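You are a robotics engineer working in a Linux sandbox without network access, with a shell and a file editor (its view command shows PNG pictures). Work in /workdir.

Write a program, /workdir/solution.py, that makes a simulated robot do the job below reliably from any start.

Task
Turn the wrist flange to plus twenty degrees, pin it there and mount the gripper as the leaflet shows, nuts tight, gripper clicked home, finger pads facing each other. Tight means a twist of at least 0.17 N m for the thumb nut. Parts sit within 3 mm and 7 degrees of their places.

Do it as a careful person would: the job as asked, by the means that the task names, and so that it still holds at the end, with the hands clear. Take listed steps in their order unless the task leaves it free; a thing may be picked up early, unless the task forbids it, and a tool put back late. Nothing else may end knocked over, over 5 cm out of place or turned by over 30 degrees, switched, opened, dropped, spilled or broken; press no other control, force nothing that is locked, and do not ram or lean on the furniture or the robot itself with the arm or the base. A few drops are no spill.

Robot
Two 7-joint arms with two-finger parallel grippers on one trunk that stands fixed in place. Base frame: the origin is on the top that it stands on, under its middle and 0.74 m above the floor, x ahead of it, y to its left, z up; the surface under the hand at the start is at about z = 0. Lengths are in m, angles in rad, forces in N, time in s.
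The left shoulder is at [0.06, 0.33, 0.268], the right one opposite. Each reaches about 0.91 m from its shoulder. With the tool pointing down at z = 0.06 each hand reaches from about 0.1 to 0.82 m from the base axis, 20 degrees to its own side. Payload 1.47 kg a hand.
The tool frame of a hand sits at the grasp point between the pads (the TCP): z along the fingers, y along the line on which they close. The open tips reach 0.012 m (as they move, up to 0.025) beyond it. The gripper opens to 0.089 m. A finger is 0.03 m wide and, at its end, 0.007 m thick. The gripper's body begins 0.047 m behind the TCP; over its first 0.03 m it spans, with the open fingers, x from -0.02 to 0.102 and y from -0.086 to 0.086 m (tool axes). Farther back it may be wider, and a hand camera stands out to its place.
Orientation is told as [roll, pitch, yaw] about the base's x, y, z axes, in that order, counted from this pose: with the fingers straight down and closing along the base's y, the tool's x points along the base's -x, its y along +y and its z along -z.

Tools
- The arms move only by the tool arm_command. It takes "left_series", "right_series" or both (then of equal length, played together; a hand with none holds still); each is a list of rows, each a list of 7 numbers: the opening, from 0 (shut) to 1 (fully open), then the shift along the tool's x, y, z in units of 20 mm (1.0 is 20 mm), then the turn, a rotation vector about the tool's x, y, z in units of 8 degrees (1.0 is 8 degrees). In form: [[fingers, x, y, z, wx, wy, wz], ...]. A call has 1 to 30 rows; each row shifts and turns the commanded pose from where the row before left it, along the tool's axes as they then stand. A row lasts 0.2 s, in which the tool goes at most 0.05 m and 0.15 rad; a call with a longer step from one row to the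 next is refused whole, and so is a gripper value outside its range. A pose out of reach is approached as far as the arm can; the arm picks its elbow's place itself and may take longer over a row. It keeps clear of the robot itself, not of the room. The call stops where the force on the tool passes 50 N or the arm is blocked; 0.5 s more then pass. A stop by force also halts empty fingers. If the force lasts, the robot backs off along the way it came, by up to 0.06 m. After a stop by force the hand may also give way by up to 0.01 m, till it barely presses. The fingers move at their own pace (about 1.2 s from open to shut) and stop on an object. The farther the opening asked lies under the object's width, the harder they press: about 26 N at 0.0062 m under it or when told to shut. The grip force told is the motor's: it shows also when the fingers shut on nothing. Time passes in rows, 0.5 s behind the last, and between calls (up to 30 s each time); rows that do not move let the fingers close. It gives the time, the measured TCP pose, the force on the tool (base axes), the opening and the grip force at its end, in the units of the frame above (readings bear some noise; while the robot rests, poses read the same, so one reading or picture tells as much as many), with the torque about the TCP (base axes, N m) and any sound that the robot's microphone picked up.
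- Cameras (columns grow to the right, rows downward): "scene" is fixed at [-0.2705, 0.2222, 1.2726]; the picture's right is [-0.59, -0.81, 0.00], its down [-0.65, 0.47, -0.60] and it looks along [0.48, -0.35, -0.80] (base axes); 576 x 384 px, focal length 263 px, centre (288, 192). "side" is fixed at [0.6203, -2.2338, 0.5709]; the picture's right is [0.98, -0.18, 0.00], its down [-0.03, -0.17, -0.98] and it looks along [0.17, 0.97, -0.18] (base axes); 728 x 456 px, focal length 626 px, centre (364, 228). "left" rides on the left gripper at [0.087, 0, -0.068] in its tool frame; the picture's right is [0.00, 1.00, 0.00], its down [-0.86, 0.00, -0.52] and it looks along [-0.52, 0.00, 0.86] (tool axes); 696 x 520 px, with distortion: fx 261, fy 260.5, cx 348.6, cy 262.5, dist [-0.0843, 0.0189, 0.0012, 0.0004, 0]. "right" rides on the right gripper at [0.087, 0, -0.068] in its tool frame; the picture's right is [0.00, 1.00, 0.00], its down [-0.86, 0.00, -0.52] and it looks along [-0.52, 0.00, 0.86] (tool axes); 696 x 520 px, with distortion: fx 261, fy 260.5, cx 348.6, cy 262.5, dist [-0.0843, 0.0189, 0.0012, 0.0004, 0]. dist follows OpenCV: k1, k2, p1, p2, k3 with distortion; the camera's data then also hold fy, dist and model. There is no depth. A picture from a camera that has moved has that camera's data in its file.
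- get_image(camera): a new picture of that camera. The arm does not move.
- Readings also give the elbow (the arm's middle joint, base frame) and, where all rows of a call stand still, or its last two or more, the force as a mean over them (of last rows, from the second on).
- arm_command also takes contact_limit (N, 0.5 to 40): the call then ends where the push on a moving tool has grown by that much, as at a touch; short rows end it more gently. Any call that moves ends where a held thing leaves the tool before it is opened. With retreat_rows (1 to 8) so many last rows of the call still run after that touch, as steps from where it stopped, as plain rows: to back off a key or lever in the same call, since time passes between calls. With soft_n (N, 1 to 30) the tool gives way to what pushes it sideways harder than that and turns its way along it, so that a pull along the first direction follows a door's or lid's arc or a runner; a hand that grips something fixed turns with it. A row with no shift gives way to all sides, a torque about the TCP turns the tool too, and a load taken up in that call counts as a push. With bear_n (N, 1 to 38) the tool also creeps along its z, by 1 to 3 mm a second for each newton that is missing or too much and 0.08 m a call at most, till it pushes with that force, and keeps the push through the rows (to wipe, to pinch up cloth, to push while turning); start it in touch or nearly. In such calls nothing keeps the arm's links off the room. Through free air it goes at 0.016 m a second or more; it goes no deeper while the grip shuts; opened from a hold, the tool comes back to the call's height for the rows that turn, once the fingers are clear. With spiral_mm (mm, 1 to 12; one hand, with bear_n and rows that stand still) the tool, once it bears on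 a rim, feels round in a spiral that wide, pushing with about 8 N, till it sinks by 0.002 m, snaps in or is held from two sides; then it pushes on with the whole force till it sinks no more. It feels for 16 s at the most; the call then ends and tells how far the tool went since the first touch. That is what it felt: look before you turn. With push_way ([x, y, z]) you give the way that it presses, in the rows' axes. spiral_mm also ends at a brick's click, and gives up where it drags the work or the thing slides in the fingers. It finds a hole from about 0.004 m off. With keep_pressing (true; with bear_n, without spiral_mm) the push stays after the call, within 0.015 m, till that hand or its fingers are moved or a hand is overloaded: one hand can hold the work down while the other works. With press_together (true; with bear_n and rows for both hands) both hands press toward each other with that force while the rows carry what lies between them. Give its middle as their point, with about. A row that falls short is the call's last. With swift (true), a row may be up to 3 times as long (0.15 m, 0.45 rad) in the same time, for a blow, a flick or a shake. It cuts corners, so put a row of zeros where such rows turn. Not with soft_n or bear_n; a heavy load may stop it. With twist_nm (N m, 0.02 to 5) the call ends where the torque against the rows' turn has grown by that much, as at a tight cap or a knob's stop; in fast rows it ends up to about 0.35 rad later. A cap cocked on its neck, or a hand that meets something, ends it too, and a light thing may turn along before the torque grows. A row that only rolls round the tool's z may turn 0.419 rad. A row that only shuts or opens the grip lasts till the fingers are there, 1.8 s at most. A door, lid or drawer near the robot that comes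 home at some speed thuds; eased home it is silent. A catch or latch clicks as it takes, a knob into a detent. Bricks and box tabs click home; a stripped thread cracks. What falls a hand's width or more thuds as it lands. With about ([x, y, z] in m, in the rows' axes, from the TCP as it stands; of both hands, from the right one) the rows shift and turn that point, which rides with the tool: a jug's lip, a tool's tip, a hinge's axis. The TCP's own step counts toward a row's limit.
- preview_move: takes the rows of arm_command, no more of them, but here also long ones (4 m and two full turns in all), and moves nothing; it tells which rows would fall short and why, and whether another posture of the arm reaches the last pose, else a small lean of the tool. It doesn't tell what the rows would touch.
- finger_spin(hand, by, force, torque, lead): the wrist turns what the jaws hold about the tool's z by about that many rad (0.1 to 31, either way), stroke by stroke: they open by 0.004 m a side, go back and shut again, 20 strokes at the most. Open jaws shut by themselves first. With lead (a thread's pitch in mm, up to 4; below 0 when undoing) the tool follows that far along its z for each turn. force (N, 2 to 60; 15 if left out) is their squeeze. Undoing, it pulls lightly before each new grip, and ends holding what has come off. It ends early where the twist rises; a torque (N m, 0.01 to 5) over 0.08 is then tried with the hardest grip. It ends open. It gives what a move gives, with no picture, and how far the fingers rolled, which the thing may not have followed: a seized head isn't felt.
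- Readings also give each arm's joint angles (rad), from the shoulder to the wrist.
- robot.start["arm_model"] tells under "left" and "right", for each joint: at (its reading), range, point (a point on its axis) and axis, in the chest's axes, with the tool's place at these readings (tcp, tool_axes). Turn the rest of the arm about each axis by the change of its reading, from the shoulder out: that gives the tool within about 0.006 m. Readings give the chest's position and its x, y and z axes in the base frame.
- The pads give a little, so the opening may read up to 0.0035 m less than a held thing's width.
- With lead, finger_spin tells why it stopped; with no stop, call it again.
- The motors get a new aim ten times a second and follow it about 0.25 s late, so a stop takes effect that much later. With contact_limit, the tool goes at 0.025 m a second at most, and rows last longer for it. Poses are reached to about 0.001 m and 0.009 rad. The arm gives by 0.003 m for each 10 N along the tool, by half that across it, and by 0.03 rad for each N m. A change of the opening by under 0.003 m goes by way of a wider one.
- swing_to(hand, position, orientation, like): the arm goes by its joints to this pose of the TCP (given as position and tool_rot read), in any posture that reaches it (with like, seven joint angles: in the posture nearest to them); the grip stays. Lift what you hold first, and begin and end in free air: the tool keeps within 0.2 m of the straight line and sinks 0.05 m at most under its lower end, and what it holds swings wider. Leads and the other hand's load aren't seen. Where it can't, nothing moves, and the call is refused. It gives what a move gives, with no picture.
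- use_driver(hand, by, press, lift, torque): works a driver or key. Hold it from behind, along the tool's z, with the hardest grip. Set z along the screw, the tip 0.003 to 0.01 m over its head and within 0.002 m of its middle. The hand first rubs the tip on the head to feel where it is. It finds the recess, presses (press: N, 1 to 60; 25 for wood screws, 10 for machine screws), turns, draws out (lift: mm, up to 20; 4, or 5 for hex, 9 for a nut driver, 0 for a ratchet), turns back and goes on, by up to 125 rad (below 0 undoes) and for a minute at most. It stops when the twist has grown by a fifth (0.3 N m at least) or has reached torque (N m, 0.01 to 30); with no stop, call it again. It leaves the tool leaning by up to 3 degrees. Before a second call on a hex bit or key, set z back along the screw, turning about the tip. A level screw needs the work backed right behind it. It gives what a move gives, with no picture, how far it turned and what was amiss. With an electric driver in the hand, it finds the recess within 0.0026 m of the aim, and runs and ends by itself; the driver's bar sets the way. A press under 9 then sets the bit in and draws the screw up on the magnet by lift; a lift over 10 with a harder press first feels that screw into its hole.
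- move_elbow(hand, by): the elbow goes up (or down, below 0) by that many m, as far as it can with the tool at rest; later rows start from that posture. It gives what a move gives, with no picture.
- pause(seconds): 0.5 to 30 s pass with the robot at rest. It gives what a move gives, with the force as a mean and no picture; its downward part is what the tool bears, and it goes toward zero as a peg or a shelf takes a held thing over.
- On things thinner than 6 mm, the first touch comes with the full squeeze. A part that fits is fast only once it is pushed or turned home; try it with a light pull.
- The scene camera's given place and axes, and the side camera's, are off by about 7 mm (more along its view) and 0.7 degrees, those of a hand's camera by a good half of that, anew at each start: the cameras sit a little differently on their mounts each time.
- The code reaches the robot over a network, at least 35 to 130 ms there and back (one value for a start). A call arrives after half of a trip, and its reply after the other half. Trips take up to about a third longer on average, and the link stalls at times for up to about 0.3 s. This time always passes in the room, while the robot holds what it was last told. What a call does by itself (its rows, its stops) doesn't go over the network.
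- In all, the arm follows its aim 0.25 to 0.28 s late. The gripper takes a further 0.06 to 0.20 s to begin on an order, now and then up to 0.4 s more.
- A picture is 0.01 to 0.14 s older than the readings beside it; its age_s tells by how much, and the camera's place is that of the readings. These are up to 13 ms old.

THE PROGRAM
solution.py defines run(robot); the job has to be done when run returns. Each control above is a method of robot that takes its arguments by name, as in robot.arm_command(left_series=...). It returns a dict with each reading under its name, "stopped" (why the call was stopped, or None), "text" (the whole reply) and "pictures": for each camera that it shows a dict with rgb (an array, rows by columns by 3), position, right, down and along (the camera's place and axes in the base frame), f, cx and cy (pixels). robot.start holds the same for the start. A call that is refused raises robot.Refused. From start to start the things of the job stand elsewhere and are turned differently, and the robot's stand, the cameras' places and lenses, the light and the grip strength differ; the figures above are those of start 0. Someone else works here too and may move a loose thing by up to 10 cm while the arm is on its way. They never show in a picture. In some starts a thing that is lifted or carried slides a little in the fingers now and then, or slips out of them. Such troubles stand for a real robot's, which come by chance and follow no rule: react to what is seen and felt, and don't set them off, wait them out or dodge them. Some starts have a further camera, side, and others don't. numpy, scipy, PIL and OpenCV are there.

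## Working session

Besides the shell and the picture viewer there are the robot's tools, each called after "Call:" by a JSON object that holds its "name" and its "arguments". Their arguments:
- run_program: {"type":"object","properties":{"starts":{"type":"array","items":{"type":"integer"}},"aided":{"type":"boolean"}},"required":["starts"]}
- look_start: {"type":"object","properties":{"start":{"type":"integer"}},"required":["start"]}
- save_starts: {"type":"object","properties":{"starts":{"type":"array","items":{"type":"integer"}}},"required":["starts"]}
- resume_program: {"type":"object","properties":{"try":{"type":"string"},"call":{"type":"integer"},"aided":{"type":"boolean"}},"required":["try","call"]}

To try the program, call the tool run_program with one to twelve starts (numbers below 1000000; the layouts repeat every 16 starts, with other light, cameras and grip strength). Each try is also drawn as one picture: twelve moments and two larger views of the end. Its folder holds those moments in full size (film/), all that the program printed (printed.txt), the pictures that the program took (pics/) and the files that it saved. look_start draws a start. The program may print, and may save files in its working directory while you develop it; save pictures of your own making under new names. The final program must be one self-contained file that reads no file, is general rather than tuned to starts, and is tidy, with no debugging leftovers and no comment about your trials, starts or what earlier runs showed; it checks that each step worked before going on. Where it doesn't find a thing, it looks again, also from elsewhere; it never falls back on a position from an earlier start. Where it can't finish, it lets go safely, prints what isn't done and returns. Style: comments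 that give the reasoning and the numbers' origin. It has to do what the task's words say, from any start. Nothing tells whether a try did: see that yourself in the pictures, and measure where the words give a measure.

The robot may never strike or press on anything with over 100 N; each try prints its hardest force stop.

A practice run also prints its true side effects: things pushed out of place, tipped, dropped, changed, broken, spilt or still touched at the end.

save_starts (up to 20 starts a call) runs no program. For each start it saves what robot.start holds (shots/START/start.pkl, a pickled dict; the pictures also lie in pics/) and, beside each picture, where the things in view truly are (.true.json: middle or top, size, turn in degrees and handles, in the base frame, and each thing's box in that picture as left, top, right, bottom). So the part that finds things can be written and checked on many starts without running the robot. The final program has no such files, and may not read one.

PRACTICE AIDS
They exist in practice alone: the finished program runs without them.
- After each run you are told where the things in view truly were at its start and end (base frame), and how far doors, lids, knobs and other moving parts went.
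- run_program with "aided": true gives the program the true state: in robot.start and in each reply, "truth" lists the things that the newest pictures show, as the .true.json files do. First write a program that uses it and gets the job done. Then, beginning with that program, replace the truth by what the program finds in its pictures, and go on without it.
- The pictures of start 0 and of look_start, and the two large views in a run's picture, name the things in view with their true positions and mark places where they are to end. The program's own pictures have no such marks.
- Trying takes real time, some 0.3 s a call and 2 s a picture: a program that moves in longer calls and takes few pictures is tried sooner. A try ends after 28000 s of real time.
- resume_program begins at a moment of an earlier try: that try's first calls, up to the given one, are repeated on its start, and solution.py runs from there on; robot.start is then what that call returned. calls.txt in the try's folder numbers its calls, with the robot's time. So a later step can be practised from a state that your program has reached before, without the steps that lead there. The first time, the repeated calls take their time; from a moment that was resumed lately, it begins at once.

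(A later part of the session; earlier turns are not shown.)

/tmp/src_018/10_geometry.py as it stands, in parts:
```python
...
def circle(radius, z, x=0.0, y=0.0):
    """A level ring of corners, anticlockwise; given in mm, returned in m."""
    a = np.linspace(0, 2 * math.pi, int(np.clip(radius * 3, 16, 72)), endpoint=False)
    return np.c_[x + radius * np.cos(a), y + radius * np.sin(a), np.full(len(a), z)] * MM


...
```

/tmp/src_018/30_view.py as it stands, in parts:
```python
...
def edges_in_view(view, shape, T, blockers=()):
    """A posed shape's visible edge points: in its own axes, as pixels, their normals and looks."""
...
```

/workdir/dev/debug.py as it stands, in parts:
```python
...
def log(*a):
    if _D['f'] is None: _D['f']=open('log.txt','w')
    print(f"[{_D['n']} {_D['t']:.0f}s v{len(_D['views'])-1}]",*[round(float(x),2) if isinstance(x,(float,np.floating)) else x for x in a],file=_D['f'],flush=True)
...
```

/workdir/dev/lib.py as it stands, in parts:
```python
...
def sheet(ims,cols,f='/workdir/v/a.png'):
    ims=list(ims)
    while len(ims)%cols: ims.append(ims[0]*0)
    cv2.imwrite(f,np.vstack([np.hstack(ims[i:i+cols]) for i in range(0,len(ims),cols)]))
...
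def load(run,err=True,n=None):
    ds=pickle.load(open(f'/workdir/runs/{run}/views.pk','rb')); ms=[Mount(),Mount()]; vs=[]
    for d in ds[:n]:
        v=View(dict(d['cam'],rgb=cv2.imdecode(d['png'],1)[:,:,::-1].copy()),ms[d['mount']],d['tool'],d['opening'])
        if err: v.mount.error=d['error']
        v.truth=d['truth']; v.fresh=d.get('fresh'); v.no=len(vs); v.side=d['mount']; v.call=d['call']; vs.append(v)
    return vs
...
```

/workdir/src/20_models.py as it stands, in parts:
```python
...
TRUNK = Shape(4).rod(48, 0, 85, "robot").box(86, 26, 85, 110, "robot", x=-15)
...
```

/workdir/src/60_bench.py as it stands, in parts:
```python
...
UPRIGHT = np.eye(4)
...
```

```bash
cd /workdir && cp -r src /tmp/src_021 && cat > /tmp/sum.sh <<'E'
#!/bin/bash
for d in /workdir/runs/$1_start*; do echo "== $(basename $d)"; grep -E 'SETBACK [^t]|SETBACK the [^lr]|SETBACK thi|examine|pull False|DONE|DROP |left the tool|out of reach|leant|blocked|passed its' $d/log.txt | sed 's/; the commanded pose is now the measured one//; s/approached as far as the arm can//; s/ true None//' | cut -c1-${2:-170}; grep -v '^Setback\|^The gripper is' $d/printed.txt | cut -c1-100| head -8; done
E
/tmp/sum.sh 021; grep -B4 -A1 'stuck' runs/021_start44/log.txt | cut -c1-200; grep 'plan adapter' runs/021_start44/log.txt
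```

```text
== 021_start32
[125 234s v32]    > arm_command left hand out of reach, : row 4 (row 4: joint 1 at its end (1 is at the shoulder); short by 0.009 m and 0.0 rad)
[274 835s v52] DONE True ['snap'] 0
== 021_start33
[271 924s v52] examine gripper finger [0.72, 0.3, 0.31, 0.35, 0.34] [ 289.76 -136.55    0.  ] [0. 0. 1.]
[271 924s v52] SETBACK the gripper finger had to be set down for another grip [ 0.95 -0.28 -0.28  2.83 -0.13  0.59 -1.81]
[294 970s v56] DONE True ['snap'] 0
== 021_start40
[267 822s v51] DONE True ['snap'] 0
== 021_start42
[265 816s v51] DONE True ['snap'] 0
== 021_start44
[123 209s v29]    > arm_command stopped in row 3 (left hand): the held thing left the tool
[123 209s v29] SETBACK the adapter plate is stuck where it is [ 0.39 -0.6   0.35  3.14  0.07  0.95 -0.41]
[131 228s v30]    > arm_command left hand out of reach, : row 8 (row 8: the arm would meet the robot's body; short by 0.011 m and 0.035 rad)
[151 247s v32]    > arm_command left hand out of reach, : row 1 (row 1: the arm would meet the robot's body; short by 0.003 m and 0.0 rad)
[171 274s v34]    > arm_command stopped in row 3 (left hand): the held thing left the tool
[171 274s v34] SETBACK the adapter plate is stuck where it is [ 0.27 -0.57  0.25  3.12  0.07  0.97 -0.27]
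[178 292s v35]    > arm_command left hand out of reach, : row 7 (row 7: the arm would meet the robot's body; short by 0.013 m and 0.035 rad)
[211 346s v40] examine adapter plate [0.84, 0.46, 0.48, 0.23, 0.21, 0.13] [353.56 300.01   0.  ] [0. 0. 1.]
[211 346s v40] SETBACK the adapter plate had to be set down for another grip [-0.55 -0.33  0.71  2.82  0.38  0.61  1.64]
[360 914s v62]    > arm_command right hand out of reach, : row 1 (row 1: the arm would meet the robot's body; short by 0.006 m and 0.0 rad)
[372 933s v64]    > arm_command heard: thud | stopped in row 25 (right hand): the held thing left the tool
[400 1000s v75] examine gripper finger [0.65, 0.34, 0.35, 0.33, 0.31, 0.26, 0.27] [ 287.83 -205.56    0.  ] [0. 0. 1.]
[424 1052s v79] DONE True ['snap', 'thud'] 0
== 021_start50
[105 194s v29] SETBACK the adapter plate has moved [-0.29  0.19  0.79  2.42 -0.24  0.6   2.71]
[134 260s v40] examine adapter plate [0.85, 0.49, 0.5, 0.24, 0.24, 0.2] [441.73 155.84   0.  ] [0. 0. 1.]
[246 828s v54]    > arm_command stopped in row 8 (right hand): the held thing left the tool
[275 898s v65] examine air gripper [0.75, 0.28, 0.33, 0.2] [ 278.7  -273.21    0.  ] [0. 0. 1.]
[345 1032s v77] DONE True ['snap'] 0
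== 021_start51
[207 724s v41]    > arm_command heard: thud | stopped in row 19 (right hand): the held thing left the tool
[236 791s v52] examine air gripper [0.71, 0.3, 0.31] [ 250.9  -194.22    0.  ] [0. 0. 1.]
[272 857s v58]    > arm_command heard: thud | stopped in row 14 (right hand): the held thing left the tool
[301 926s v69] examine gripper finger [0.66, 0.31, 0.3, 0.32, 0.32] [ 381.12 -171.52    0.  ] [0. 0. 1.]
[346 1006s v77] DONE True ['thud', 'snap', 'thud'] 0
== 021_start53
[265 804s v51] DONE True ['snap'] 0
== 021_start54
[263 769s v51] DONE True ['snap'] 0
== 021_start62
[266 800s v51] DONE True ['snap'] 0
[118 203s v29] confirm adapter plate [ 0.15 -0.23] -0.07 0.86 true None
[122 208s v29] gripped 53.6 48.0 [-0.1 -3.4 11.4] [ 2.91 -2.66  3.99] [ 0.39 -0.54  0.37  3.14  0.07  0.87 -0.39]
[122 208s v29] in hand  None
[123 209s v29]    > arm_command stopped in row 3 (left hand): the held thing left the tool; the commanded pose is now the measured one
[123 209s v29] SETBACK the adapter plate is stuck where it is [ 0.39 -0.6   0.35  3.14  0.07  0.95 -0.41]
[125 216s v29] plan adapter plate 1 right 8.21 twist 0.3 1.4 lean 45.0 45.0 open 60.0 0.95 True
--
[166 267s v34] confirm adapter plate [ 0.12 -0.17] 0.0 0.88 true None
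[170 272s v34] gripped 52.9 48.0 [ 0.8 -4.3 11. ] [ 3.78 -1.95  3.79] [ 0.27 -0.5   0.27  3.13  0.07  0.89 -0.25]
[170 272s v34] in hand  None
[171 274s v34]    > arm_command stopped in row 3 (left hand): the held thing left the tool; the commanded pose is now the measured one
[171 274s v34] SETBACK the adapter plate is stuck where it is [ 0.27 -0.57  0.25  3.12  0.07  0.97 -0.27]
[173 280s v34] plan adapter plate 1 right 9.09 twist 0.72 1.4 lean 45.0 45.0 open 60.0 0.95 True
[100 193s v27] plan adapter plate 60 right 8.02 twist 0.3 1.33 lean 37.5 37.5 open 60.0 1.28 True
[101 193s v27] plan adapter plate 57 left 8.27 twist -0.58 -0.18 lean 30.0 30.0 open 60.0 1.12 True
[102 193s v27] plan adapter plate 55 left 8.93 twist -0.55 1.69 lean 30.0 30.0 open 60.0 1.72 False
[103 193s v27] plan adapter plate 50 right 9.07 twist 0.29 -0.72 lean 30.0 30.0 open 60.0 1.92 False
[104 193s v27] plan adapter plate 45 left 9.27 twist -0.47 2.06 lean 30.0 30.0 open 69.73 1.47 False
[105 193s v27] plan adapter plate 41 left 9.36 twist -0.58 1.73 lean 22.5 22.5 open 60.0 2.55 False
[106 193s v27] plan adapter plate 38 left 9.45 twist -0.38 0.47 lean 22.5 22.5 open 84.75 2.35 False
[107 193s v27] plan adapter plate 36 right 9.65 twist -2.84 -1.81 lean 37.5 37.5 open 60.0 1.28 True
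[108 193s v27] plan adapter plate 35 left 9.67 twist 2.59 -1.45 lean 30.0 30.0 open 60.0 1.72 False
[109 193s v27] plan adapter plate 30 right 9.69 twist 0.6 -0.29 lean 30.0 30.0 open 69.73 1.87 False
[110 193s v27] plan adapter plate 26 left 9.87 twist -0.69 0.46 lean 15.0 15.0 open 60.0 2.2 False
[111 193s v27] plan adapter plate 25 right 9.91 twist 0.3 1.04 lean 30.0 30.0 open 60.0 3.0 False
[112 193s v27] plan adapter plate 23 left 9.91 twist -0.57 -0.54 lean 15.0 15.0 open 69.73 2.22 False
[113 193s v27] plan adapter plate 21 left 9.97 twist -0.33 -0.69 lean 22.5 22.5 open 84.75 3.35 False
[125 216s v29] plan adapter plate 1 right 8.21 twist 0.3 1.4 lean 45.0 45.0 open 60.0 0.95 True
[126 216s v29] plan adapter plate 60 right 8.1 twist 0.29 1.33 lean 37.5 37.5 open 60.0 1.28 True
[127 216s v29] plan adapter plate 57 left 8.43 twist -0.5 -0.17 lean 37.5 37.5 open 60.0 1.28 True
[132 229s v30] plan adapter plate 3 left 7.05 twist -0.46 -0.19 lean 30.0 30.0 open 60.0 0.72 True
[134 235s v30] plan adapter plate 2 right 7.65 twist 0.61 1.23 lean 30.0 30.0 open 60.0 0.72 True
[135 235s v30] plan adapter plate 1 right 8.3 twist -2.53 -1.91 lean 30.0 30.0 open 60.0 0.72 True
[136 235s v30] plan adapter plate 60 left 6.91 twist -0.45 -0.18 lean 30.0 30.0 open 60.0 0.92 True
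[137 235s v30] plan adapter plate 57 right 7.32 twist 0.61 1.24 lean 30.0 30.0 open 60.0 0.92 True
[138 235s v30] plan adapter plate 54 right 7.97 twist -2.53 -1.9 lean 30.0 30.0 open 60.0 0.92 True
[139 235s v30] plan adapter plate 51 left 8.56 twist -0.5 1.83 lean 22.5 22.5 open 60.0 1.25 False
[140 235s v30] plan adapter plate 47 left 8.79 twist -0.24 0.47 lean 22.5 22.5 open 84.75 2.15 False
[141 235s v30] plan adapter plate 45 left 8.87 twist -0.34 2.06 lean 30.0 30.0 open 69.73 1.47 False
[142 235s v30] plan adapter plate 42 left 9.03 twist -0.57 0.48 lean 15.0 15.0 open 60.0 1.47 False
[143 235s v30] plan adapter plate 40 right 9.17 twist 0.63 -0.72 lean 30.0 30.0 open 60.0 1.92 False
[144 235s v30] plan adapter plate 35 left 9.33 twist 2.63 -0.65 lean 22.5 22.5 open 60.0 1.05 False
[145 235s v30] plan adapter plate 31 left 9.45 twist -0.37 1.56 lean 37.5 37.5 open 60.0 2.08 False
[153 254s v32] plan adapter plate 1 right 9.03 twist 0.72 1.4 lean 45.0 45.0 open 60.0 0.95 True
[154 254s v32] plan adapter plate 60 left 8.12 twist -0.45 -0.18 lean 30.0 30.0 open 60.0 1.12 True
[155 254s v32] plan adapter plate 57 right 8.61 twist 0.66 1.25 lean 30.0 30.0 open 60.0 1.12 True
[156 254s v32] plan adapter plate 54 left 8.9 twist -0.43 1.7 lean 30.0 30.0 open 60.0 1.52 False
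[157 254s v32] plan adapter plate 48 right 9.1 twist -2.48 -1.89 lean 30.0 30.0 open 60.0 1.12 True
[158 254s v32] plan adapter plate 46 left 9.21 twist -0.24 0.47 lean 22.5 22.5 open 84.75 2.35 False
[159 254s v32] plan adapter plate 45 left 9.24 twist -0.22 1.75 lean 30.0 30.0 open 84.75 2.22 False
[160 254s v32] plan adapter plate 42 right 9.45 twist 0.67 -0.71 lean 30.0 30.0 open 60.0 1.52 False
[161 254s v32] plan adapter plate 38 left 9.76 twist -0.19 -0.69 lean 22.5 22.5 open 84.75 3.35 False
[173 280s v34] plan adapter plate 1 right 9.09 twist 0.72 1.4 lean 45.0 45.0 open 60.0 0.95 True
[174 280s v34] plan adapter plate 60 left 8.15 twist -0.45 -0.18 lean 30.0 30.0 open 60.0 1.12 True
[180 298s v35] plan adapter plate 1 right 8.79 twist 1.03 1.4 lean 45.0 45.0 open 60.0 0.95 True
[181 298s v35] plan adapter plate 60 left 7.03 twist -0.41 -0.2 lean 22.5 22.5 open 60.0 0.85 True
[182 298s v35] plan adapter plate 58 right 8.3 twist -2.19 -1.89 lean 30.0 30.0 open 60.0 1.12 True
[183 298s v35] plan adapter plate 55 right 8.57 twist 0.99 1.33 lean 37.5 37.5 open 60.0 1.28 True
[184 298s v35] plan adapter plate 53 left 8.69 twist -0.31 -0.17 lean 37.5 37.5 open 60.0 1.28 True
[185 298s v35] plan adapter plate 52 left 8.71 twist -0.24 2.06 lean 30.0 30.0 open 69.73 1.47 False
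[186 298s v35] plan adapter plate 48 left 8.88 twist -0.13 0.47 lean 22.5 22.5 open 84.75 2.35 False
[212 353s v40] plan adapter plate 16 left 3.66 twist 0.64 -0.25 lean 0.08 0.08 open 60.0 0.29 True
```

```bash
cd /workdir && sed -n '/^\[100 /,/^\[124 /p' runs/021_start44/log.txt | grep -v 'confirm' | sed 's/plan adapter plate//' | cut -c1-190; sed -n '/^\[186 /,/^\[199 /p' runs/021_start44/log.txt | grep -E 'gripped|>' | cut -c1-150; grep -h -E 'plan adapter|gripped 4|gripped 5' runs/01[2-6]_start{12,28}/log.txt 2>/dev/null | cut -c1-150
```

```text
[100 193s v27]  60 right 8.02 twist 0.3 1.33 lean 37.5 37.5 open 60.0 1.28 True
[101 193s v27] preview right hand would fall short: row 6, 7, 8, 9, 10, 11, 12 (row 6: the arm would meet the other arm; short by 0.026 m and 0.052 rad; another posture of the arm rea
[101 193s v27]  57 left 8.27 twist -0.58 -0.18 lean 30.0 30.0 open 60.0 1.12 True
[102 193s v27] preview left hand would fall short: row 8, 9, 10 (row 8: the arm would meet the robot's body; short by 0.03 m and 0.0 rad; another posture of the arm reaches the last p
[102 193s v27]  55 left 8.93 twist -0.55 1.69 lean 30.0 30.0 open 60.0 1.72 False
[103 193s v27] preview left hand would fall short: row 8, 9, 10 (row 8: the arm would meet the robot's body; short by 0.013 m and 0.0 rad; another posture of the arm reaches the last 
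[103 193s v27]  50 right 9.07 twist 0.29 -0.72 lean 30.0 30.0 open 60.0 1.92 False
[104 193s v27] preview right hand would fall short: row 6, 7, 8, 9, 10, 11, 12 (row 6: the arm would meet the other arm; short by 0.03 m and 0.052 rad; another posture of the arm reac
[104 193s v27]  45 left 9.27 twist -0.47 2.06 lean 30.0 30.0 open 69.73 1.47 False
[105 193s v27] preview left hand would fall short: row 7, 8, 9 (row 7: the arm would meet the robot's body; short by 0.016 m and 0.0 rad; another posture of the arm reaches the last p
[105 193s v27]  41 left 9.36 twist -0.58 1.73 lean 22.5 22.5 open 60.0 2.55 False
[106 193s v27] preview left hand would fall short: row 8, 9, 10 (row 8: the arm would meet the robot's body; short by 0.004 m and 0.0 rad; another posture of the arm reaches the last 
[106 193s v27]  38 left 9.45 twist -0.38 0.47 lean 22.5 22.5 open 84.75 2.35 False
[107 193s v27] preview left hand would fall short: row 7, 8, 9 (row 7: the arm would meet the robot's body; short by 0.007 m and 0.0 rad; another posture of the arm reaches the last p
[107 193s v27]  36 right 9.65 twist -2.84 -1.81 lean 37.5 37.5 open 60.0 1.28 True
[108 193s v27] preview right hand would fall short: row 6, 7, 8, 9, 10, 11, 12 (row 6: the arm would meet the other arm; short by 0.024 m and 0.017 rad; another posture of the arm rea
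[108 193s v27]  35 left 9.67 twist 2.59 -1.45 lean 30.0 30.0 open 60.0 1.72 False
[109 193s v27] preview left hand would fall short: row 8, 9, 10 (row 8: the arm would meet the robot's body; short by 0.031 m and 0.0 rad; another posture of the arm reaches the last 
[109 193s v27]  30 right 9.69 twist 0.6 -0.29 lean 30.0 30.0 open 69.73 1.87 False
[110 193s v27] preview right hand would fall short: row 6, 7, 8, 9, 10, 11, 12 (row 6: the arm would meet the other arm; short by 0.016 m and 0.035 rad; another posture of the arm rea
[110 193s v27]  26 left 9.87 twist -0.69 0.46 lean 15.0 15.0 open 60.0 2.2 False
[111 193s v27] preview left hand would fall short: row 7, 8, 9 (row 7: the arm would meet the robot's body; short by 0.014 m and 0.0 rad; another posture of the arm reaches the last p
[111 193s v27]  25 right 9.91 twist 0.3 1.04 lean 30.0 30.0 open 60.0 3.0 False
[112 193s v27] preview right hand would fall short: row 6, 7, 8, 9, 10, 11, 12 (row 6: the arm would meet the other arm; short by 0.018 m and 0.035 rad; another posture of the arm rea
[112 193s v27]  23 left 9.91 twist -0.57 -0.54 lean 15.0 15.0 open 69.73 2.22 False
[113 193s v27] preview left hand would fall short: row 7, 8, 9 (row 7: the arm would meet the robot's body; short by 0.014 m and 0.0 rad; another posture of the arm reaches the last p
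[113 193s v27]  21 left 9.97 twist -0.33 -0.69 lean 22.5 22.5 open 84.75 3.35 False
[114 193s v27] preview every row is in reach
[122 208s v29] gripped 53.6 48.0 [-0.1 -3.4 11.4] [ 2.91 -2.66  3.99] [ 0.39 -0.54  0.37  3.14  0.07  0.87 -0.39]
[122 208s v29] in hand  None
[123 209s v29]    > arm_command stopped in row 3 (left hand): the held thing left the tool; the commanded pose is now the measured one
[123 209s v29] SETBACK the adapter plate is stuck where it is [ 0.39 -0.6   0.35  3.14  0.07  0.95 -0.41]
[125 216s v29]  1 right 8.21 twist 0.3 1.4 lean 45.0 45.0 open 60.0 0.95 True
[126 216s v29] preview right hand would fall short: row 6, 7, 8, 9, 10, 11, 12 (row 6: the arm would meet the other arm; short by 0.018 m and 0.035 rad; another posture of the arm rea
[126 216s v29]  60 right 8.1 twist 0.29 1.33 lean 37.5 37.5 open 60.0 1.28 True
[127 216s v29] preview right hand would fall short: row 6, 7, 8, 9, 10, 11, 12 (row 6: the arm would meet the other arm; short by 0.026 m and 0.052 rad; another posture of the arm rea
[127 216s v29]  57 left 8.43 twist -0.5 -0.17 lean 37.5 37.5 open 60.0 1.28 True
[128 216s v29] preview every row is in reach
[131 228s v30]    > arm_command left hand out of reach, approached as far as the arm can: row 8 (row 8: the arm would meet the robot's body; short by 0.011 m and 0.035 rad)
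[131 228s v30] SETBACK the left arm was stopped on its way [ 0.49 -0.57  0.43  2.95 -0.07  1.32 -0.45]
[132 229s v30]  3 left 7.05 twist -0.46 -0.19 lean 30.0 30.0 open 60.0 0.72 True
[133 229s v30] preview left hand would fall short: row 4, 5, 6 (row 4: the arm would meet the robot's body; short by 0.017 m and 0.0 rad; another posture of the arm reaches the last p
[134 235s v30]  2 right 7.65 twist 0.61 1.23 lean 30.0 30.0 open 60.0 0.72 True
[135 235s v30] preview right hand would fall short: row 6, 7, 8, 9, 10, 11, 12 (row 6: the arm would meet the other arm; short by 0.021 m and 0.035 rad; another posture of the arm rea
[135 235s v30]  1 right 8.3 twist -2.53 -1.91 lean 30.0 30.0 open 60.0 0.72 True
[136 235s v30] preview right hand would fall short: row 6, 7, 8, 9, 10, 11, 12 (row 6: the arm would meet the other arm; short by 0.022 m and 0.017 rad; another posture of the arm rea
[136 235s v30]  60 left 6.91 twist -0.45 -0.18 lean 30.0 30.0 open 60.0 0.92 True
[137 235s v30] preview left hand would fall short: row 7, 8, 9 (row 7: the arm would meet the robot's body; short by 0.014 m and 0.0 rad; another posture of the arm reaches the last p
[137 235s v30]  57 right 7.32 twist 0.61 1.24 lean 30.0 30.0 open 60.0 0.92 True
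[138 235s v30] preview right hand would fall short: row 6, 7, 8, 9, 10, 11, 12 (row 6: the arm would meet the other arm; short by 0.019 m and 0.035 rad; another posture of the arm rea
[138 235s v30]  54 right 7.97 twist -2.53 -1.9 lean 30.0 30.0 open 60.0 0.92 True
[139 235s v30] preview right hand would fall short: row 6, 7, 8, 9, 10, 11, 12 (row 6: the arm would meet the other arm; short by 0.021 m and 0.017 rad; another posture of the arm rea
[139 235s v30]  51 left 8.56 twist -0.5 1.83 lean 22.5 22.5 open 60.0 1.25 False
[140 235s v30] preview left hand would fall short: row 7, 8, 9 (row 7: the arm would meet the robot's body; short by 0.013 m and 0.0 rad; another posture of the arm reaches the last p
[140 235s v30]  47 left 8.79 twist -0.24 0.47 lean 22.5 22.5 open 84.75 2.15 False
[141 235s v30] preview left hand would fall short: row 9 (row 9: the arm would meet the robot's body; short by 0.047 m and 0.0 rad; another posture of the arm reaches the last pose)
[141 235s v30]  45 left 8.87 twist -0.34 2.06 lean 30.0 30.0 open 69.73 1.47 False
[142 235s v30] preview left hand would fall short: row 7, 8, 9 (row 7: the arm would meet the robot's body; short by 0.011 m and 0.0 rad; another posture of the arm reaches the last p
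[142 235s v30]  42 left 9.03 twist -0.57 0.48 lean 15.0 15.0 open 60.0 1.47 False
[143 235s v30] preview left hand would fall short: row 7, 8, 9 (row 7: the arm would meet the robot's body; short by 0.012 m and 0.0 rad; another posture of the arm reaches the last p
[143 235s v30]  40 right 9.17 twist 0.63 -0.72 lean 30.0 30.0 open 60.0 1.92 False
[144 235s v30] preview right hand would fall short: row 6, 7, 8, 9, 10, 11, 12 (row 6: the arm would meet the other arm; short by 0.01 m and 0.017 rad; another posture of the arm reac
[144 235s v30]  35 left 9.33 twist 2.63 -0.65 lean 22.5 22.5 open 60.0 1.05 False
[145 235s v30] preview left hand would fall short: row 7, 8, 9 (row 7: the arm would meet the robot's body; short by 0.03 m and 0.0 rad; another posture of the arm reaches the last po
[145 235s v30]  31 left 9.45 twist -0.37 1.56 lean 37.5 37.5 open 60.0 2.08 False
[146 235s v30] preview every row is in reach
[151 247s v32]    > arm_command left hand out of reach, approached as far as the arm can: row 1 (row 1: the arm would meet the robot's body; short by 0.003 m and 0.0 rad)
[151 247s v32] SETBACK the left arm was stopped on its way [ 0.41 -0.35  0.43  2.96 -0.12  1.11 -0.33]
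[153 254s v32]  1 right 9.03 twist 0.72 1.4 lean 45.0 45.0 open 60.0 0.95 True
[154 254s v32] preview right hand would fall short: row 8, 9, 10 (row 8: the arm would meet the robot's body; short by 0.015 m and 0.0 rad; another posture of the arm reaches the last
[154 254s v32]  60 left 8.12 twist -0.45 -0.18 lean 30.0 30.0 open 60.0 1.12 True
[155 254s v32] preview left hand would fall short: row 7, 8, 9 (row 7: the arm would meet the robot's body; short by 0.015 m and 0.0 rad; another posture of the arm reaches the last p
[155 254s v32]  57 right 8.61 twist 0.66 1.25 lean 30.0 30.0 open 60.0 1.12 True
[156 254s v32] preview right hand would fall short: row 6, 7, 8, 9, 10, 11, 12 (row 6: the arm would meet the other arm; short by 0.019 m and 0.035 rad; another posture of the arm rea
[156 254s v32]  54 left 8.9 twist -0.43 1.7 lean 30.0 30.0 open 60.0 1.52 False
[157 254s v32] preview left hand would fall short: row 7, 8, 9 (row 7: the arm would meet the robot's body; short by 0.013 m and 0.0 rad; another posture of the arm reaches the last p
[157 254s v32]  48 right 9.1 twist -2.48 -1.89 lean 30.0 30.0 open 60.0 1.12 True
[158 254s v32] preview right hand would fall short: row 6, 7, 8, 9, 10, 11, 12 (row 6: the arm would meet the other arm; short by 0.021 m and 0.017 rad; another posture of the arm rea
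[158 254s v32]  46 left 9.21 twist -0.24 0.47 lean 22.5 22.5 open 84.75 2.35 False
[159 254s v32] preview left hand would fall short: row 6, 7, 8 (row 6: the arm would meet the robot's body; short by 0.006 m and 0.0 rad; another posture of the arm reaches the last p
[159 254s v32]  45 left 9.24 twist -0.22 1.75 lean 30.0 30.0 open 84.75 2.22 False
[160 254s v32] preview left hand would fall short: row 7, 8, 9 (row 7: the arm would meet the robot's body; short by 0.008 m and 0.0 rad; another posture of the arm reaches the last p
[160 254s v32]  42 right 9.45 twist 0.67 -0.71 lean 30.0 30.0 open 60.0 1.52 False
[161 254s v32] preview right hand would fall short: row 6, 7, 8, 9, 10, 11, 12 (row 6: the arm would meet the other arm; short by 0.015 m and 0.035 rad; another posture of the arm rea
[161 254s v32]  38 left 9.76 twist -0.19 -0.69 lean 22.5 22.5 open 84.75 3.35 False
[162 254s v32] preview every row is in reach
[170 272s v34] gripped 52.9 48.0 [ 0.8 -4.3 11. ] [ 3.78 -1.95  3.79] [ 0.27 -0.5   0.27  3.13  0.07  0.89 -0.25]
[170 272s v34] in hand  None
[171 274s v34]    > arm_command stopped in row 3 (left hand): the held thing left the tool; the commanded pose is now the measured one
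[171 274s v34] SETBACK the adapter plate is stuck where it is [ 0.27 -0.57  0.25  3.12  0.07  0.97 -0.27]
[173 280s v34]  1 right 9.09 twist 0.72 1.4 lean 45.0 45.0 open 60.0 0.95 True
[174 280s v34] preview right hand would fall short: row 8, 9, 10 (row 8: the arm would meet the robot's body; short by 0.015 m and 0.0 rad; another posture of the arm reaches the last
[174 280s v34]  60 left 8.15 twist -0.45 -0.18 lean 30.0 30.0 open 60.0 1.12 True
[175 280s v34] preview every row is in reach
[178 292s v35]    > arm_command left hand out of reach, approached as far as the arm can: row 7 (row 7: the arm would meet the robot's body; short by 0.013 m and 0.035 rad)
[178 292s v35] SETBACK the left arm was stopped on its way [ 0.38 -0.72  0.27  3.01 -0.04  1.32 -0.43]
[180 298s v35]  1 right 8.79 twist 1.03 1.4 lean 45.0 45.0 open 60.0 0.95 True
[181 298s v35] preview right hand would fall short: row 8, 9, 10 (row 8: the arm would meet the robot's body; short by 0.006 m and 0.0 rad; another posture of the arm reaches the last
[181 298s v35]  60 left 7.03 twist -0.41 -0.2 lean 22.5 22.5 open 60.0 0.85 True
[182 298s v35] preview left hand would fall short: row 7, 8, 9 (row 7: the arm would meet the robot's body; short by 0.014 m and 0.0 rad; another posture of the arm reaches the last p
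[182 298s v35]  58 right 8.3 twist -2.19 -1.89 lean 30.0 30.0 open 60.0 1.12 True
[183 298s v35] preview right hand would fall short: row 8, 9, 10 (row 8: the arm would meet the robot's body; short by 0.006 m and 0.0 rad; another posture of the arm reaches the last
[183 298s v35]  55 right 8.57 twist 0.99 1.33 lean 37.5 37.5 open 60.0 1.28 True
[184 298s v35] preview right hand would fall short: row 8, 9, 10 (row 8: the arm would meet the robot's body; short by 0.004 m and 0.0 rad; another posture of the arm reaches the last
[184 298s v35]  53 left 8.69 twist -0.31 -0.17 lean 37.5 37.5 open 60.0 1.28 True
[185 298s v35] preview left hand would fall short: row 7, 8, 9 (row 7: the arm would meet the robot's body; short by 0.007 m and 0.0 rad; another posture of the arm reaches the last p
[185 298s v35]  52 left 8.71 twist -0.24 2.06 lean 30.0 30.0 open 69.73 1.47 False
[186 298s v35] preview left hand would fall short: row 7, 8, 9 (row 7: the arm would meet the robot's body; short by 0.009 m and 0.0 rad; another posture of the arm reaches the last p
[186 298s v35]  48 left 8.88 twist -0.13 0.47 lean 22.5 22.5 open 84.75 2.35 False
[187 298s v35] preview every row is in reach
[195 314s v37] gripped 48.2 48.0 [0.7 0.5 3.1] [ 0.58 -0.47  1.29] [ 0.16 -0.53  0.18  3.15  0.05  0.9  -0.16]
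[195 314s v37] in hand  None
[203 328s v37] preview every row is in reach
[206 334s v38] preview every row is in reach
[209 340s v39] preview every row is in reach
[211 346s v40] examine adapter plate [0.84, 0.46, 0.48, 0.23, 0.21, 0.13] [353.56 300.01   0.  ] [0. 0. 1.] true None
[211 346s v40] SETBACK the adapter plate had to be set down for another grip [-0.55 -0.33  0.71  2.82  0.38  0.61  1.64]
[212 353s v40]  16 left 3.66 twist 0.64 -0.25 lean 0.08 0.08 open 60.0 0.29 True
[213 353s v40] preview every row is in reach
[221 365s v42] gripped 48.0 48.0 [ 1.4  0.2 -0.2] [ 0.66 -0.16  0.08] [-0.21 -0.1   0.34  2.88  0.1   0.36  0.57]
[221 365s v42] in hand  None
[223 371s v42] in hand  None [ 0.41 -0.26  0.54  2.4   0.16  0.97 -0.37]
[225 373s v42]   gap adapter plate [ 0.5   0.26 30.1 ] [-0.2  0.8 -1.4] [] true None held None
[226 375s v42]   gap adapter plate [ 0.7  -0.34 22.4 ] [-0.3  1.3  0.2] [] true None held None
[226 375s v42]   gap adapter plate [ 0.7  -0.34 22.4 ] [-0.3  1.3  0.2] [] true None held None
[226 375s v42]   gap adapter plate [ 0.7  -0.34 22.4 ] [-0.3  1.3  0.2] [] true None held None
[227 378s v42]    > arm_command the left tool went since the first touch: [-0.0005, 0.0002, -0.0224] | stopped in row 3 (left hand): it sank and bears again, or is held from two sides; the c
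[233 386s v44] angle 20.11 [-0.14  0.12] 0.85 true []
[233 386s v44] inspect adapter plate [-0.02 -0.03  0.4 ] 0.14 0.9 true None
[235 400s v44] plan thumb nut 110 right 2.7 twist -0.0 0.73 lean 0.08 0.08 open 36.5 1.0 True
[236 400s v44] preview every row is in reach
[244 412s v46] gripped 24.4 24.5 [-0.2 -0.2 -0.3] [ 0.04 -0.22  0.5 ] [ 0.15 -0.28  0.15  3.    0.11  0.41 -0.07]
[244 412s v46] in hand  None
[246 418s v46] in hand  None [ 0.62 -0.25  0.29  2.39  0.08  1.   -0.8 ]
[248 420s v46]   gap thumb nut [-1.23 -1.3  18.2 ] [ 0.4 -0.5 -0.6] [] true None held None
[249 423s v46]   gap thumb nut [-0.13 -0.3   6.  ] [-1.2 -1.1 -0.4] [] true None held None
[249 423s v46]   gap thumb nut [-0.13 -0.3   6.  ] [-1.2 -1.1 -0.4] [] true None held None
[249 423s v46]   gap thumb nut [-0.13 -0.3   6.  ] [-1.2 -1.1 -0.4] [] true None held None
[255 471s v46]    > finger_spin fingers rolled: 12.566 | strokes: 5
[255 471s v46] spin [-0.12  0.38 11.78] 3.14 37.8 true None
[257 523s v46]    > finger_spin fingers rolled: 12.566 | strokes: 5
[257 523s v46] spin [-0.12 -0.22 11.28] 3.13 37.5 true None
[259 574s v46]    > finger_spin fingers rolled: 12.566 | strokes: 5
[259 574s v46] spin [-0.22 -0.32 11.68] 3.12 37.7 true None
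[261 597s v46]    > finger_spin fingers rolled: 0.192 | strokes: 2 | stopped: the twist at the wrist rose to the torque asked for
[261 597s v46] spin [ 0.08  0.08 14.18] -0.54 37.4 true None
[269 609s v48] angle 20.05 [0.02 0.09] 0.86 true []
[269 609s v48] inspect thumb nut [ 0.09 -0.03  0.35] 0.0 0.78 true None
[269 609s v48] plan thumb nut 52 right 4.06 twist -0.12 0.53 lean 15.0 15.0 open 36.5 1.5 True
[271 612s v48] preview every row is in reach
[279 626s v50] gripped 25.1 24.5 [ 0.3 -0.3  0.1] [ 0.02 -0.3   0.16] [-0.29 -0.44  0.11  3.06  0.13  0.77  0.04]
[279 626s v50] in hand  None
[281 633s v50] in hand  None [ 0.41  0.07  0.73  2.03 -0.19  1.29 -0.43]
[283 635s v50]   gap thumb nut [ 0.72 -0.42 17.6 ] [ 0.  -0.2 -0.5] [] true None held None
[284 638s v50]   gap thumb nut [ 0.32 -0.02  6.3 ] [ 0.6 -0.1  0. ] [] true None held None
[284 638s v50]   gap thumb nut [ 0.32 -0.02  6.3 ] [ 0.6 -0.1  0. ] [] true None held None
[284 638s v50]   gap thumb nut [ 0.32 -0.02  6.3 ] [ 0.6 -0.1  0. ] [] true None held None
[290 695s v50]    > finger_spin fingers rolled: 12.566 | strokes: 6
[290 695s v50] spin [ 0.47  0.04 12.08] 0.01 37.8 true None
[292 746s v50]    > finger_spin fingers rolled: 12.566 | strokes: 6
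[292 746s v50] spin [ 0.67  0.54 11.78] -0.01 38.0 true None
[294 798s v50]    > finger_spin fingers rolled: 12.566 | strokes: 6
[294 798s v50] spin [-0.03 -0.06 12.28] -0.01 37.8 true None
[296 815s v50]    > finger_spin fingers rolled: 1.065 | strokes: 2 | stopped: the twist at the wrist rose to the torque asked for
[296 815s v50] spin [ 0.37  0.24 13.48] -0.11 37.5 true None
[304 827s v52] angle 20.52 [ 0.04 -0.  ] 0.92 true []
[304 827s v52] inspect thumb nut [ 0.14 -0.02  0.74] -0.0 0.8 true None
[304 827s v52] plan air gripper 45 right 2.26 twist 1.28 0.93 lean 0.08 0.08 open 66.0 0.24 True
[306 829s v52] preview every row is in reach
[314 840s v54] gripped 53.9 54.0 [0.1 0.3 0.4] [ 0.21 -0.42 -0.37] [ 0.32  0.17  0.17  2.47 -0.05  0.51 -1.24]
[314 840s v54] in hand  None
[316 845s v54] in hand  None [ 0.52 -0.21  0.44  2.3   0.11  1.03 -1.03]
[318 847s v54]   gap air gripper [-0.58 -0.65 25.6 ] [-0.3 -0.4 -2.3] [] true None held None
[319 851s v54]   gap air gripper [-0.58 -0.55  7.6 ] [ 0.7  0.4 -1.5] [] true None held None
[319 851s v54]   gap air gripper [-0.58 -0.55  7.6 ] [ 0.7  0.4 -1.5] [] true None held None
[319 851s v54]   gap air gripper [-0.58 -0.55  7.6 ] [ 0.7  0.4 -1.5] [] true None held None
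[320 853s v54]   gap air gripper [-0.28 -0.95  7.1 ] [ 3.3 -1.2 -1.4] [] true None held None
[321 856s v54]    > arm_command the right tool went since the first touch: [0.0008, -0.0004, -0.0073] | heard: snap | stopped in row 3 (right hand): it sank and bears again, or is held from 
[322 857s v54]   gap air gripper [ 0.72 -1.25 -0.3 ] [ 0.   0.6 -3. ] ['snap'] true None held None
[322 857s v54] pull True -0.0
[328 866s v56] angle 20.29 [ 0.09 -0.13] 0.94 true []
[328 866s v56] inspect air gripper [ 0.39 -0.52  0.72] 0.09 0.81 true None
[328 866s v56] plan gripper finger 25 right 2.08 twist -0.5 -0.62 lean 0.08 0.08 open 30.0 0.33 True
[330 867s v56] preview every row is in reach
[338 878s v58] gripped 17.8 18.0 [-1.5  0.9  0.3] [-0.21  0.76 -0.3 ] [ 0.44 -0.33  0.45  3.02  0.33  0.45  0.28]
[338 878s v58] in hand  None
[340 883s v58] in hand  None [ 0.38 -0.22  0.54  2.18  0.13  1.15  0.51]
[342 884s v58]   gap gripper finger [-0.56 -0.61 16.5 ] [ 0.2 -0.2  0.4] ['snap'] true None held None
[343 887s v58]   gap gripper finger [-0.46 -0.01 -0.1 ] [ 3.  -0.8  1. ] ['snap'] true None held None
[343 887s v58]   gap gripper finger [-0.46 -0.01 -0.1 ] [ 3.  -0.8  1. ] ['snap'] true None held None
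[343 887s v58]   gap gripper finger [-0.46 -0.01 -0.1 ] [ 3.  -0.8  1. ] ['snap'] true None held None
[349 896s v60] angle 20.52 [ 0.01 -0.09] 0.94 true []
[349 896s v60] inspect gripper finger [ 0.63 -0.21  0.82] 1.02 0.82 true None
[349 896s v60] plan gripper finger 5 right 4.44 twist -0.45 -0.5 lean 30.0 30.0 open 30.0 0.3 True
[351 898s v60] preview right hand would fall short: row 7, 8 (row 7: the arm would meet the robot's body; short by 0.061 m and 0.0 rad; another posture of the arm reaches the last pos
[351 898s v60] plan gripper finger 3 right 6.64 twist 2.69 2.64 lean 30.0 30.0 open 30.0 0.3 True
[352 898s v60] preview right hand would fall short: row 7, 8 (row 7: the arm would meet the robot's body; short by 0.063 m and 0.0 rad; another posture of the arm reaches the last pos
[352 898s v60] plan gripper finger 1 right 9.78 twist 2.83 2.72 lean 60.0 60.0 open 30.0 0.31 True
[353 898s v60] preview right hand would fall short: row 8 (row 8: the arm would meet the robot's body; short by 0.044 m and 0.0 rad; another posture of the arm reaches the last pose)
[353 898s v60] plan gripper finger 60 right 4.44 twist -0.45 -0.5 lean 30.0 30.0 open 30.0 0.3 True
[354 898s v60] preview right hand would fall short: row 7, 8 (row 7: the arm would meet the robot's body; short by 0.061 m and 0.0 rad; another posture of the arm reaches the last pos
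[354 898s v60] plan gripper finger 55 right 5.62 twist -0.57 -0.55 lean 15.0 15.0 open 30.0 0.88 True
[355 898s v60] preview every row is in reach
[360 914s v62]    > arm_command right hand out of reach, approached as far as the arm can: row 1 (row 1: the arm would meet the robot's body; short by 0.006 m and 0.0 rad)
[360 914s v62] SETBACK the right arm was stopped on its way [-0.37 -1.16  0.41  3.16  0.48  1.39  0.25]
[361 916s v62] plan gripper finger 5 right 4.43 twist -0.44 -0.5 lean 30.0 30.0 open 30.0 0.3 True
[362 916s v62] preview every row is in reach
[370 926s v64] gripped 17.5 18.0 [ 0.4  0.1 -0.8] [-0.21 -1.    0.45] [-0.41 -0.48  0.35  3.09  0.45  1.04  0.15]
[370 926s v64] in hand  None
[372 933s v64]    > arm_command heard: thud | stopped in row 25 (right hand): the held thing left the tool; the commanded pose is now the measured one
[372 933s v64] SETBACK the right arm was stopped on its way [-0.18 -0.17  0.68  1.97  0.29  1.8   0.37]
[373 936s v64] LOST []
[390 963s v72] sightings gripper finger 0.0 [(0.79, array([ 288., -205.,    0.])), (0.79, array([ 288., -205.,    0.]))]
[392 983s v72] preview every row is in reach
[395 988s v73] preview every row is in reach
[398 994s v74] preview every row is in reach
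[400 1000s v75] examine gripper finger [0.65, 0.34, 0.35, 0.33, 0.31, 0.26, 0.27] [ 287.83 -205.56    0.  ] [0. 0. 1.] true None
[400 1000s v75] plan gripper finger 19 right 2.0 twist -0.61 -0.66 lean 0.08 0.08 open 30.0 0.33 True
[402 1008s v75] preview every row is in reach
[410 1021s v77] gripped 18.1 18.0 [-0.3  0.   0.1] [-0.24 -0.32  0.3 ] [ 0.06 -0.31  0.56  2.99  0.39  0.44  0.37]
[410 1021s v77] in hand  None
[412 1027s v77] in hand  None [ 0.18 -0.39  0.75  2.26  0.28  1.19  0.42]
[414 1029s v77]   gap gripper finger [-0.12 -0.12 15.6 ] [-0.2  0.3 -0.4] ['snap', 'thud'] true None held None
[415 1031s v77]   gap gripper finger [0.48 0.78 9.2 ] [-0.5 -0.8  0.7] ['snap', 'thud'] true None held None
[415 1031s v77]   gap gripper finger [0.48 0.78 9.2 ] [-0.5 -0.8  0.7] ['snap', 'thud'] true None held None
[415 1031s v77]   gap gripper finger [0.48 0.78 9.2 ] [-0.5 -0.8  0.7] ['snap', 'thud'] true None held None
[416 1036s v77]    > arm_command the right tool went since the first touch: [-0.0011, -0.001, -0.0091] | stopped in row 3 (right hand): it sank and bears again, or is held from two sides; th
[422 1044s v79] angle 20.31 [ 0.05 -0.08] 0.94 true []
[422 1044s v79] inspect gripper finger [ 0.39 -0.15  1.26] 0.29 0.82 true None
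[424 1052s v79] DONE True ['snap', 'thud'] 0
[424 1052s v79] real 2209.09 cpu 98.48
[195 314s v37] gripped 48.2 48.0 [0.7 0.5 3.1] [ 0.58 -0.47  1.29] [ 0.16 -0.53  0.18  3.15  0.05  0.9  -0.16]
[221 365s v42] gripped 48.0 48.0 [ 1.4  0.2 -0.2] [ 0.66 -0.16  0.08] [-0.21 -0.1   0.34  2.88  0.1   0.36  0.57]
[227 378s v42]    > arm_command the left tool went since the first touch: [-0.0005, 0.0002, -0.0224] | stopped in row 3 (left hand): it sank and bears
[244 412s v46] gripped 24.4 24.5 [-0.2 -0.2 -0.3] [ 0.04 -0.22  0.5 ] [ 0.15 -0.28  0.15  3.    0.11  0.41 -0.07]
[255 471s v46]    > finger_spin fingers rolled: 12.566 | strokes: 5
[257 523s v46]    > finger_spin fingers rolled: 12.566 | strokes: 5
[259 574s v46]    > finger_spin fingers rolled: 12.566 | strokes: 5
[261 597s v46]    > finger_spin fingers rolled: 0.192 | strokes: 2 | stopped: the twist at the wrist rose to the torque asked for
[279 626s v50] gripped 25.1 24.5 [ 0.3 -0.3  0.1] [ 0.02 -0.3   0.16] [-0.29 -0.44  0.11  3.06  0.13  0.77  0.04]
[290 695s v50]    > finger_spin fingers rolled: 12.566 | strokes: 6
[292 746s v50]    > finger_spin fingers rolled: 12.566 | strokes: 6
[294 798s v50]    > finger_spin fingers rolled: 12.566 | strokes: 6
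[296 815s v50]    > finger_spin fingers rolled: 1.065 | strokes: 2 | stopped: the twist at the wrist rose to the torque asked for
[314 840s v54] gripped 53.9 54.0 [0.1 0.3 0.4] [ 0.21 -0.42 -0.37] [ 0.32  0.17  0.17  2.47 -0.05  0.51 -1.24]
[321 856s v54]    > arm_command the right tool went since the first touch: [0.0008, -0.0004, -0.0073] | heard: snap | stopped in row 3 (right hand): i
[338 878s v58] gripped 17.8 18.0 [-1.5  0.9  0.3] [-0.21  0.76 -0.3 ] [ 0.44 -0.33  0.45  3.02  0.33  0.45  0.28]
[360 914s v62]    > arm_command right hand out of reach, approached as far as the arm can: row 1 (row 1: the arm would meet the robot's body; short by
[370 926s v64] gripped 17.5 18.0 [ 0.4  0.1 -0.8] [-0.21 -1.    0.45] [-0.41 -0.48  0.35  3.09  0.45  1.04  0.15]
[372 933s v64]    > arm_command heard: thud | stopped in row 25 (right hand): the held thing left the tool; the commanded pose is now the measured one
[410 1021s v77] gripped 18.1 18.0 [-0.3  0.   0.1] [-0.24 -0.32  0.3 ] [ 0.06 -0.31  0.56  2.99  0.39  0.44  0.37]
[416 1036s v77]    > arm_command the right tool went since the first touch: [-0.0011, -0.001, -0.0091] | stopped in row 3 (right hand): it sank and be
[111 209s v31] plan adapter plate 60 right 8.03 twist 0.29 1.33 lean 37.5 37.5 open 60.0 1.28 True
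[113 211s v31] plan adapter plate 57 left 8.31 twist -0.58 -0.18 lean 30.0 30.0 open 60.0 1.12 True
[115 212s v31] plan adapter plate 55 left 8.94 twist -0.55 1.68 lean 30.0 30.0 open 60.0 1.92 False
[117 213s v31] plan adapter plate 48 right 9.07 twist 0.28 -0.72 lean 30.0 30.0 open 60.0 1.92 False
[119 214s v31] plan adapter plate 44 left 9.27 twist -0.47 2.06 lean 30.0 30.0 open 69.73 1.47 False
[121 215s v31] plan adapter plate 40 left 9.44 twist -0.39 0.47 lean 22.5 22.5 open 84.75 2.35 False
[123 216s v31] plan adapter plate 38 left 9.6 twist -0.44 2.04 lean 22.5 22.5 open 69.73 3.2 False
[132 230s v33] gripped 49.6 48.0 [0.9 0.1 6. ] [ 0.38 -3.88  1.19] [ 0.76 -0.48  0.01  3.13 -0.24  0.84 -0.29]
[152 278s v37] plan adapter plate 10 left 3.85 twist 2.34 -0.25 lean 0.08 0.08 open 60.0 0.29 True
[161 288s v39] gripped 48.0 48.0 [ 0.1  0.3 -0.2] [ 0.15 -1.19 -0.62] [-0.27 -0.06  0.37  2.83  0.06  0.36  2.3 ]
[268 789s v59] gripped 54.0 54.0 [-0.4  0.6  0.1] [-0.92 -0.48  1.23] [ 0.11  0.17  0.38  2.48 -0.13  0.51  1.97]
```

```bash
cd /workdir && python3 - <<'E'
exec(open('/workdir/dev/lib.py').read())
vs=load('021_start44',n=38)
ims=[]
for i in (1,28,29,37):
    v=vs[i]; im=v.raw[:,:,::-1].copy()
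    for p in edges_in_view(v,TRUNK,UPRIGHT)[1]: cv2.circle(im,tuple(p.round().astype(int).tolist()),1,(0,255,0),-1)
    ims.append(im)
sheet(ims,2)
E
```

```text
(no output)
```

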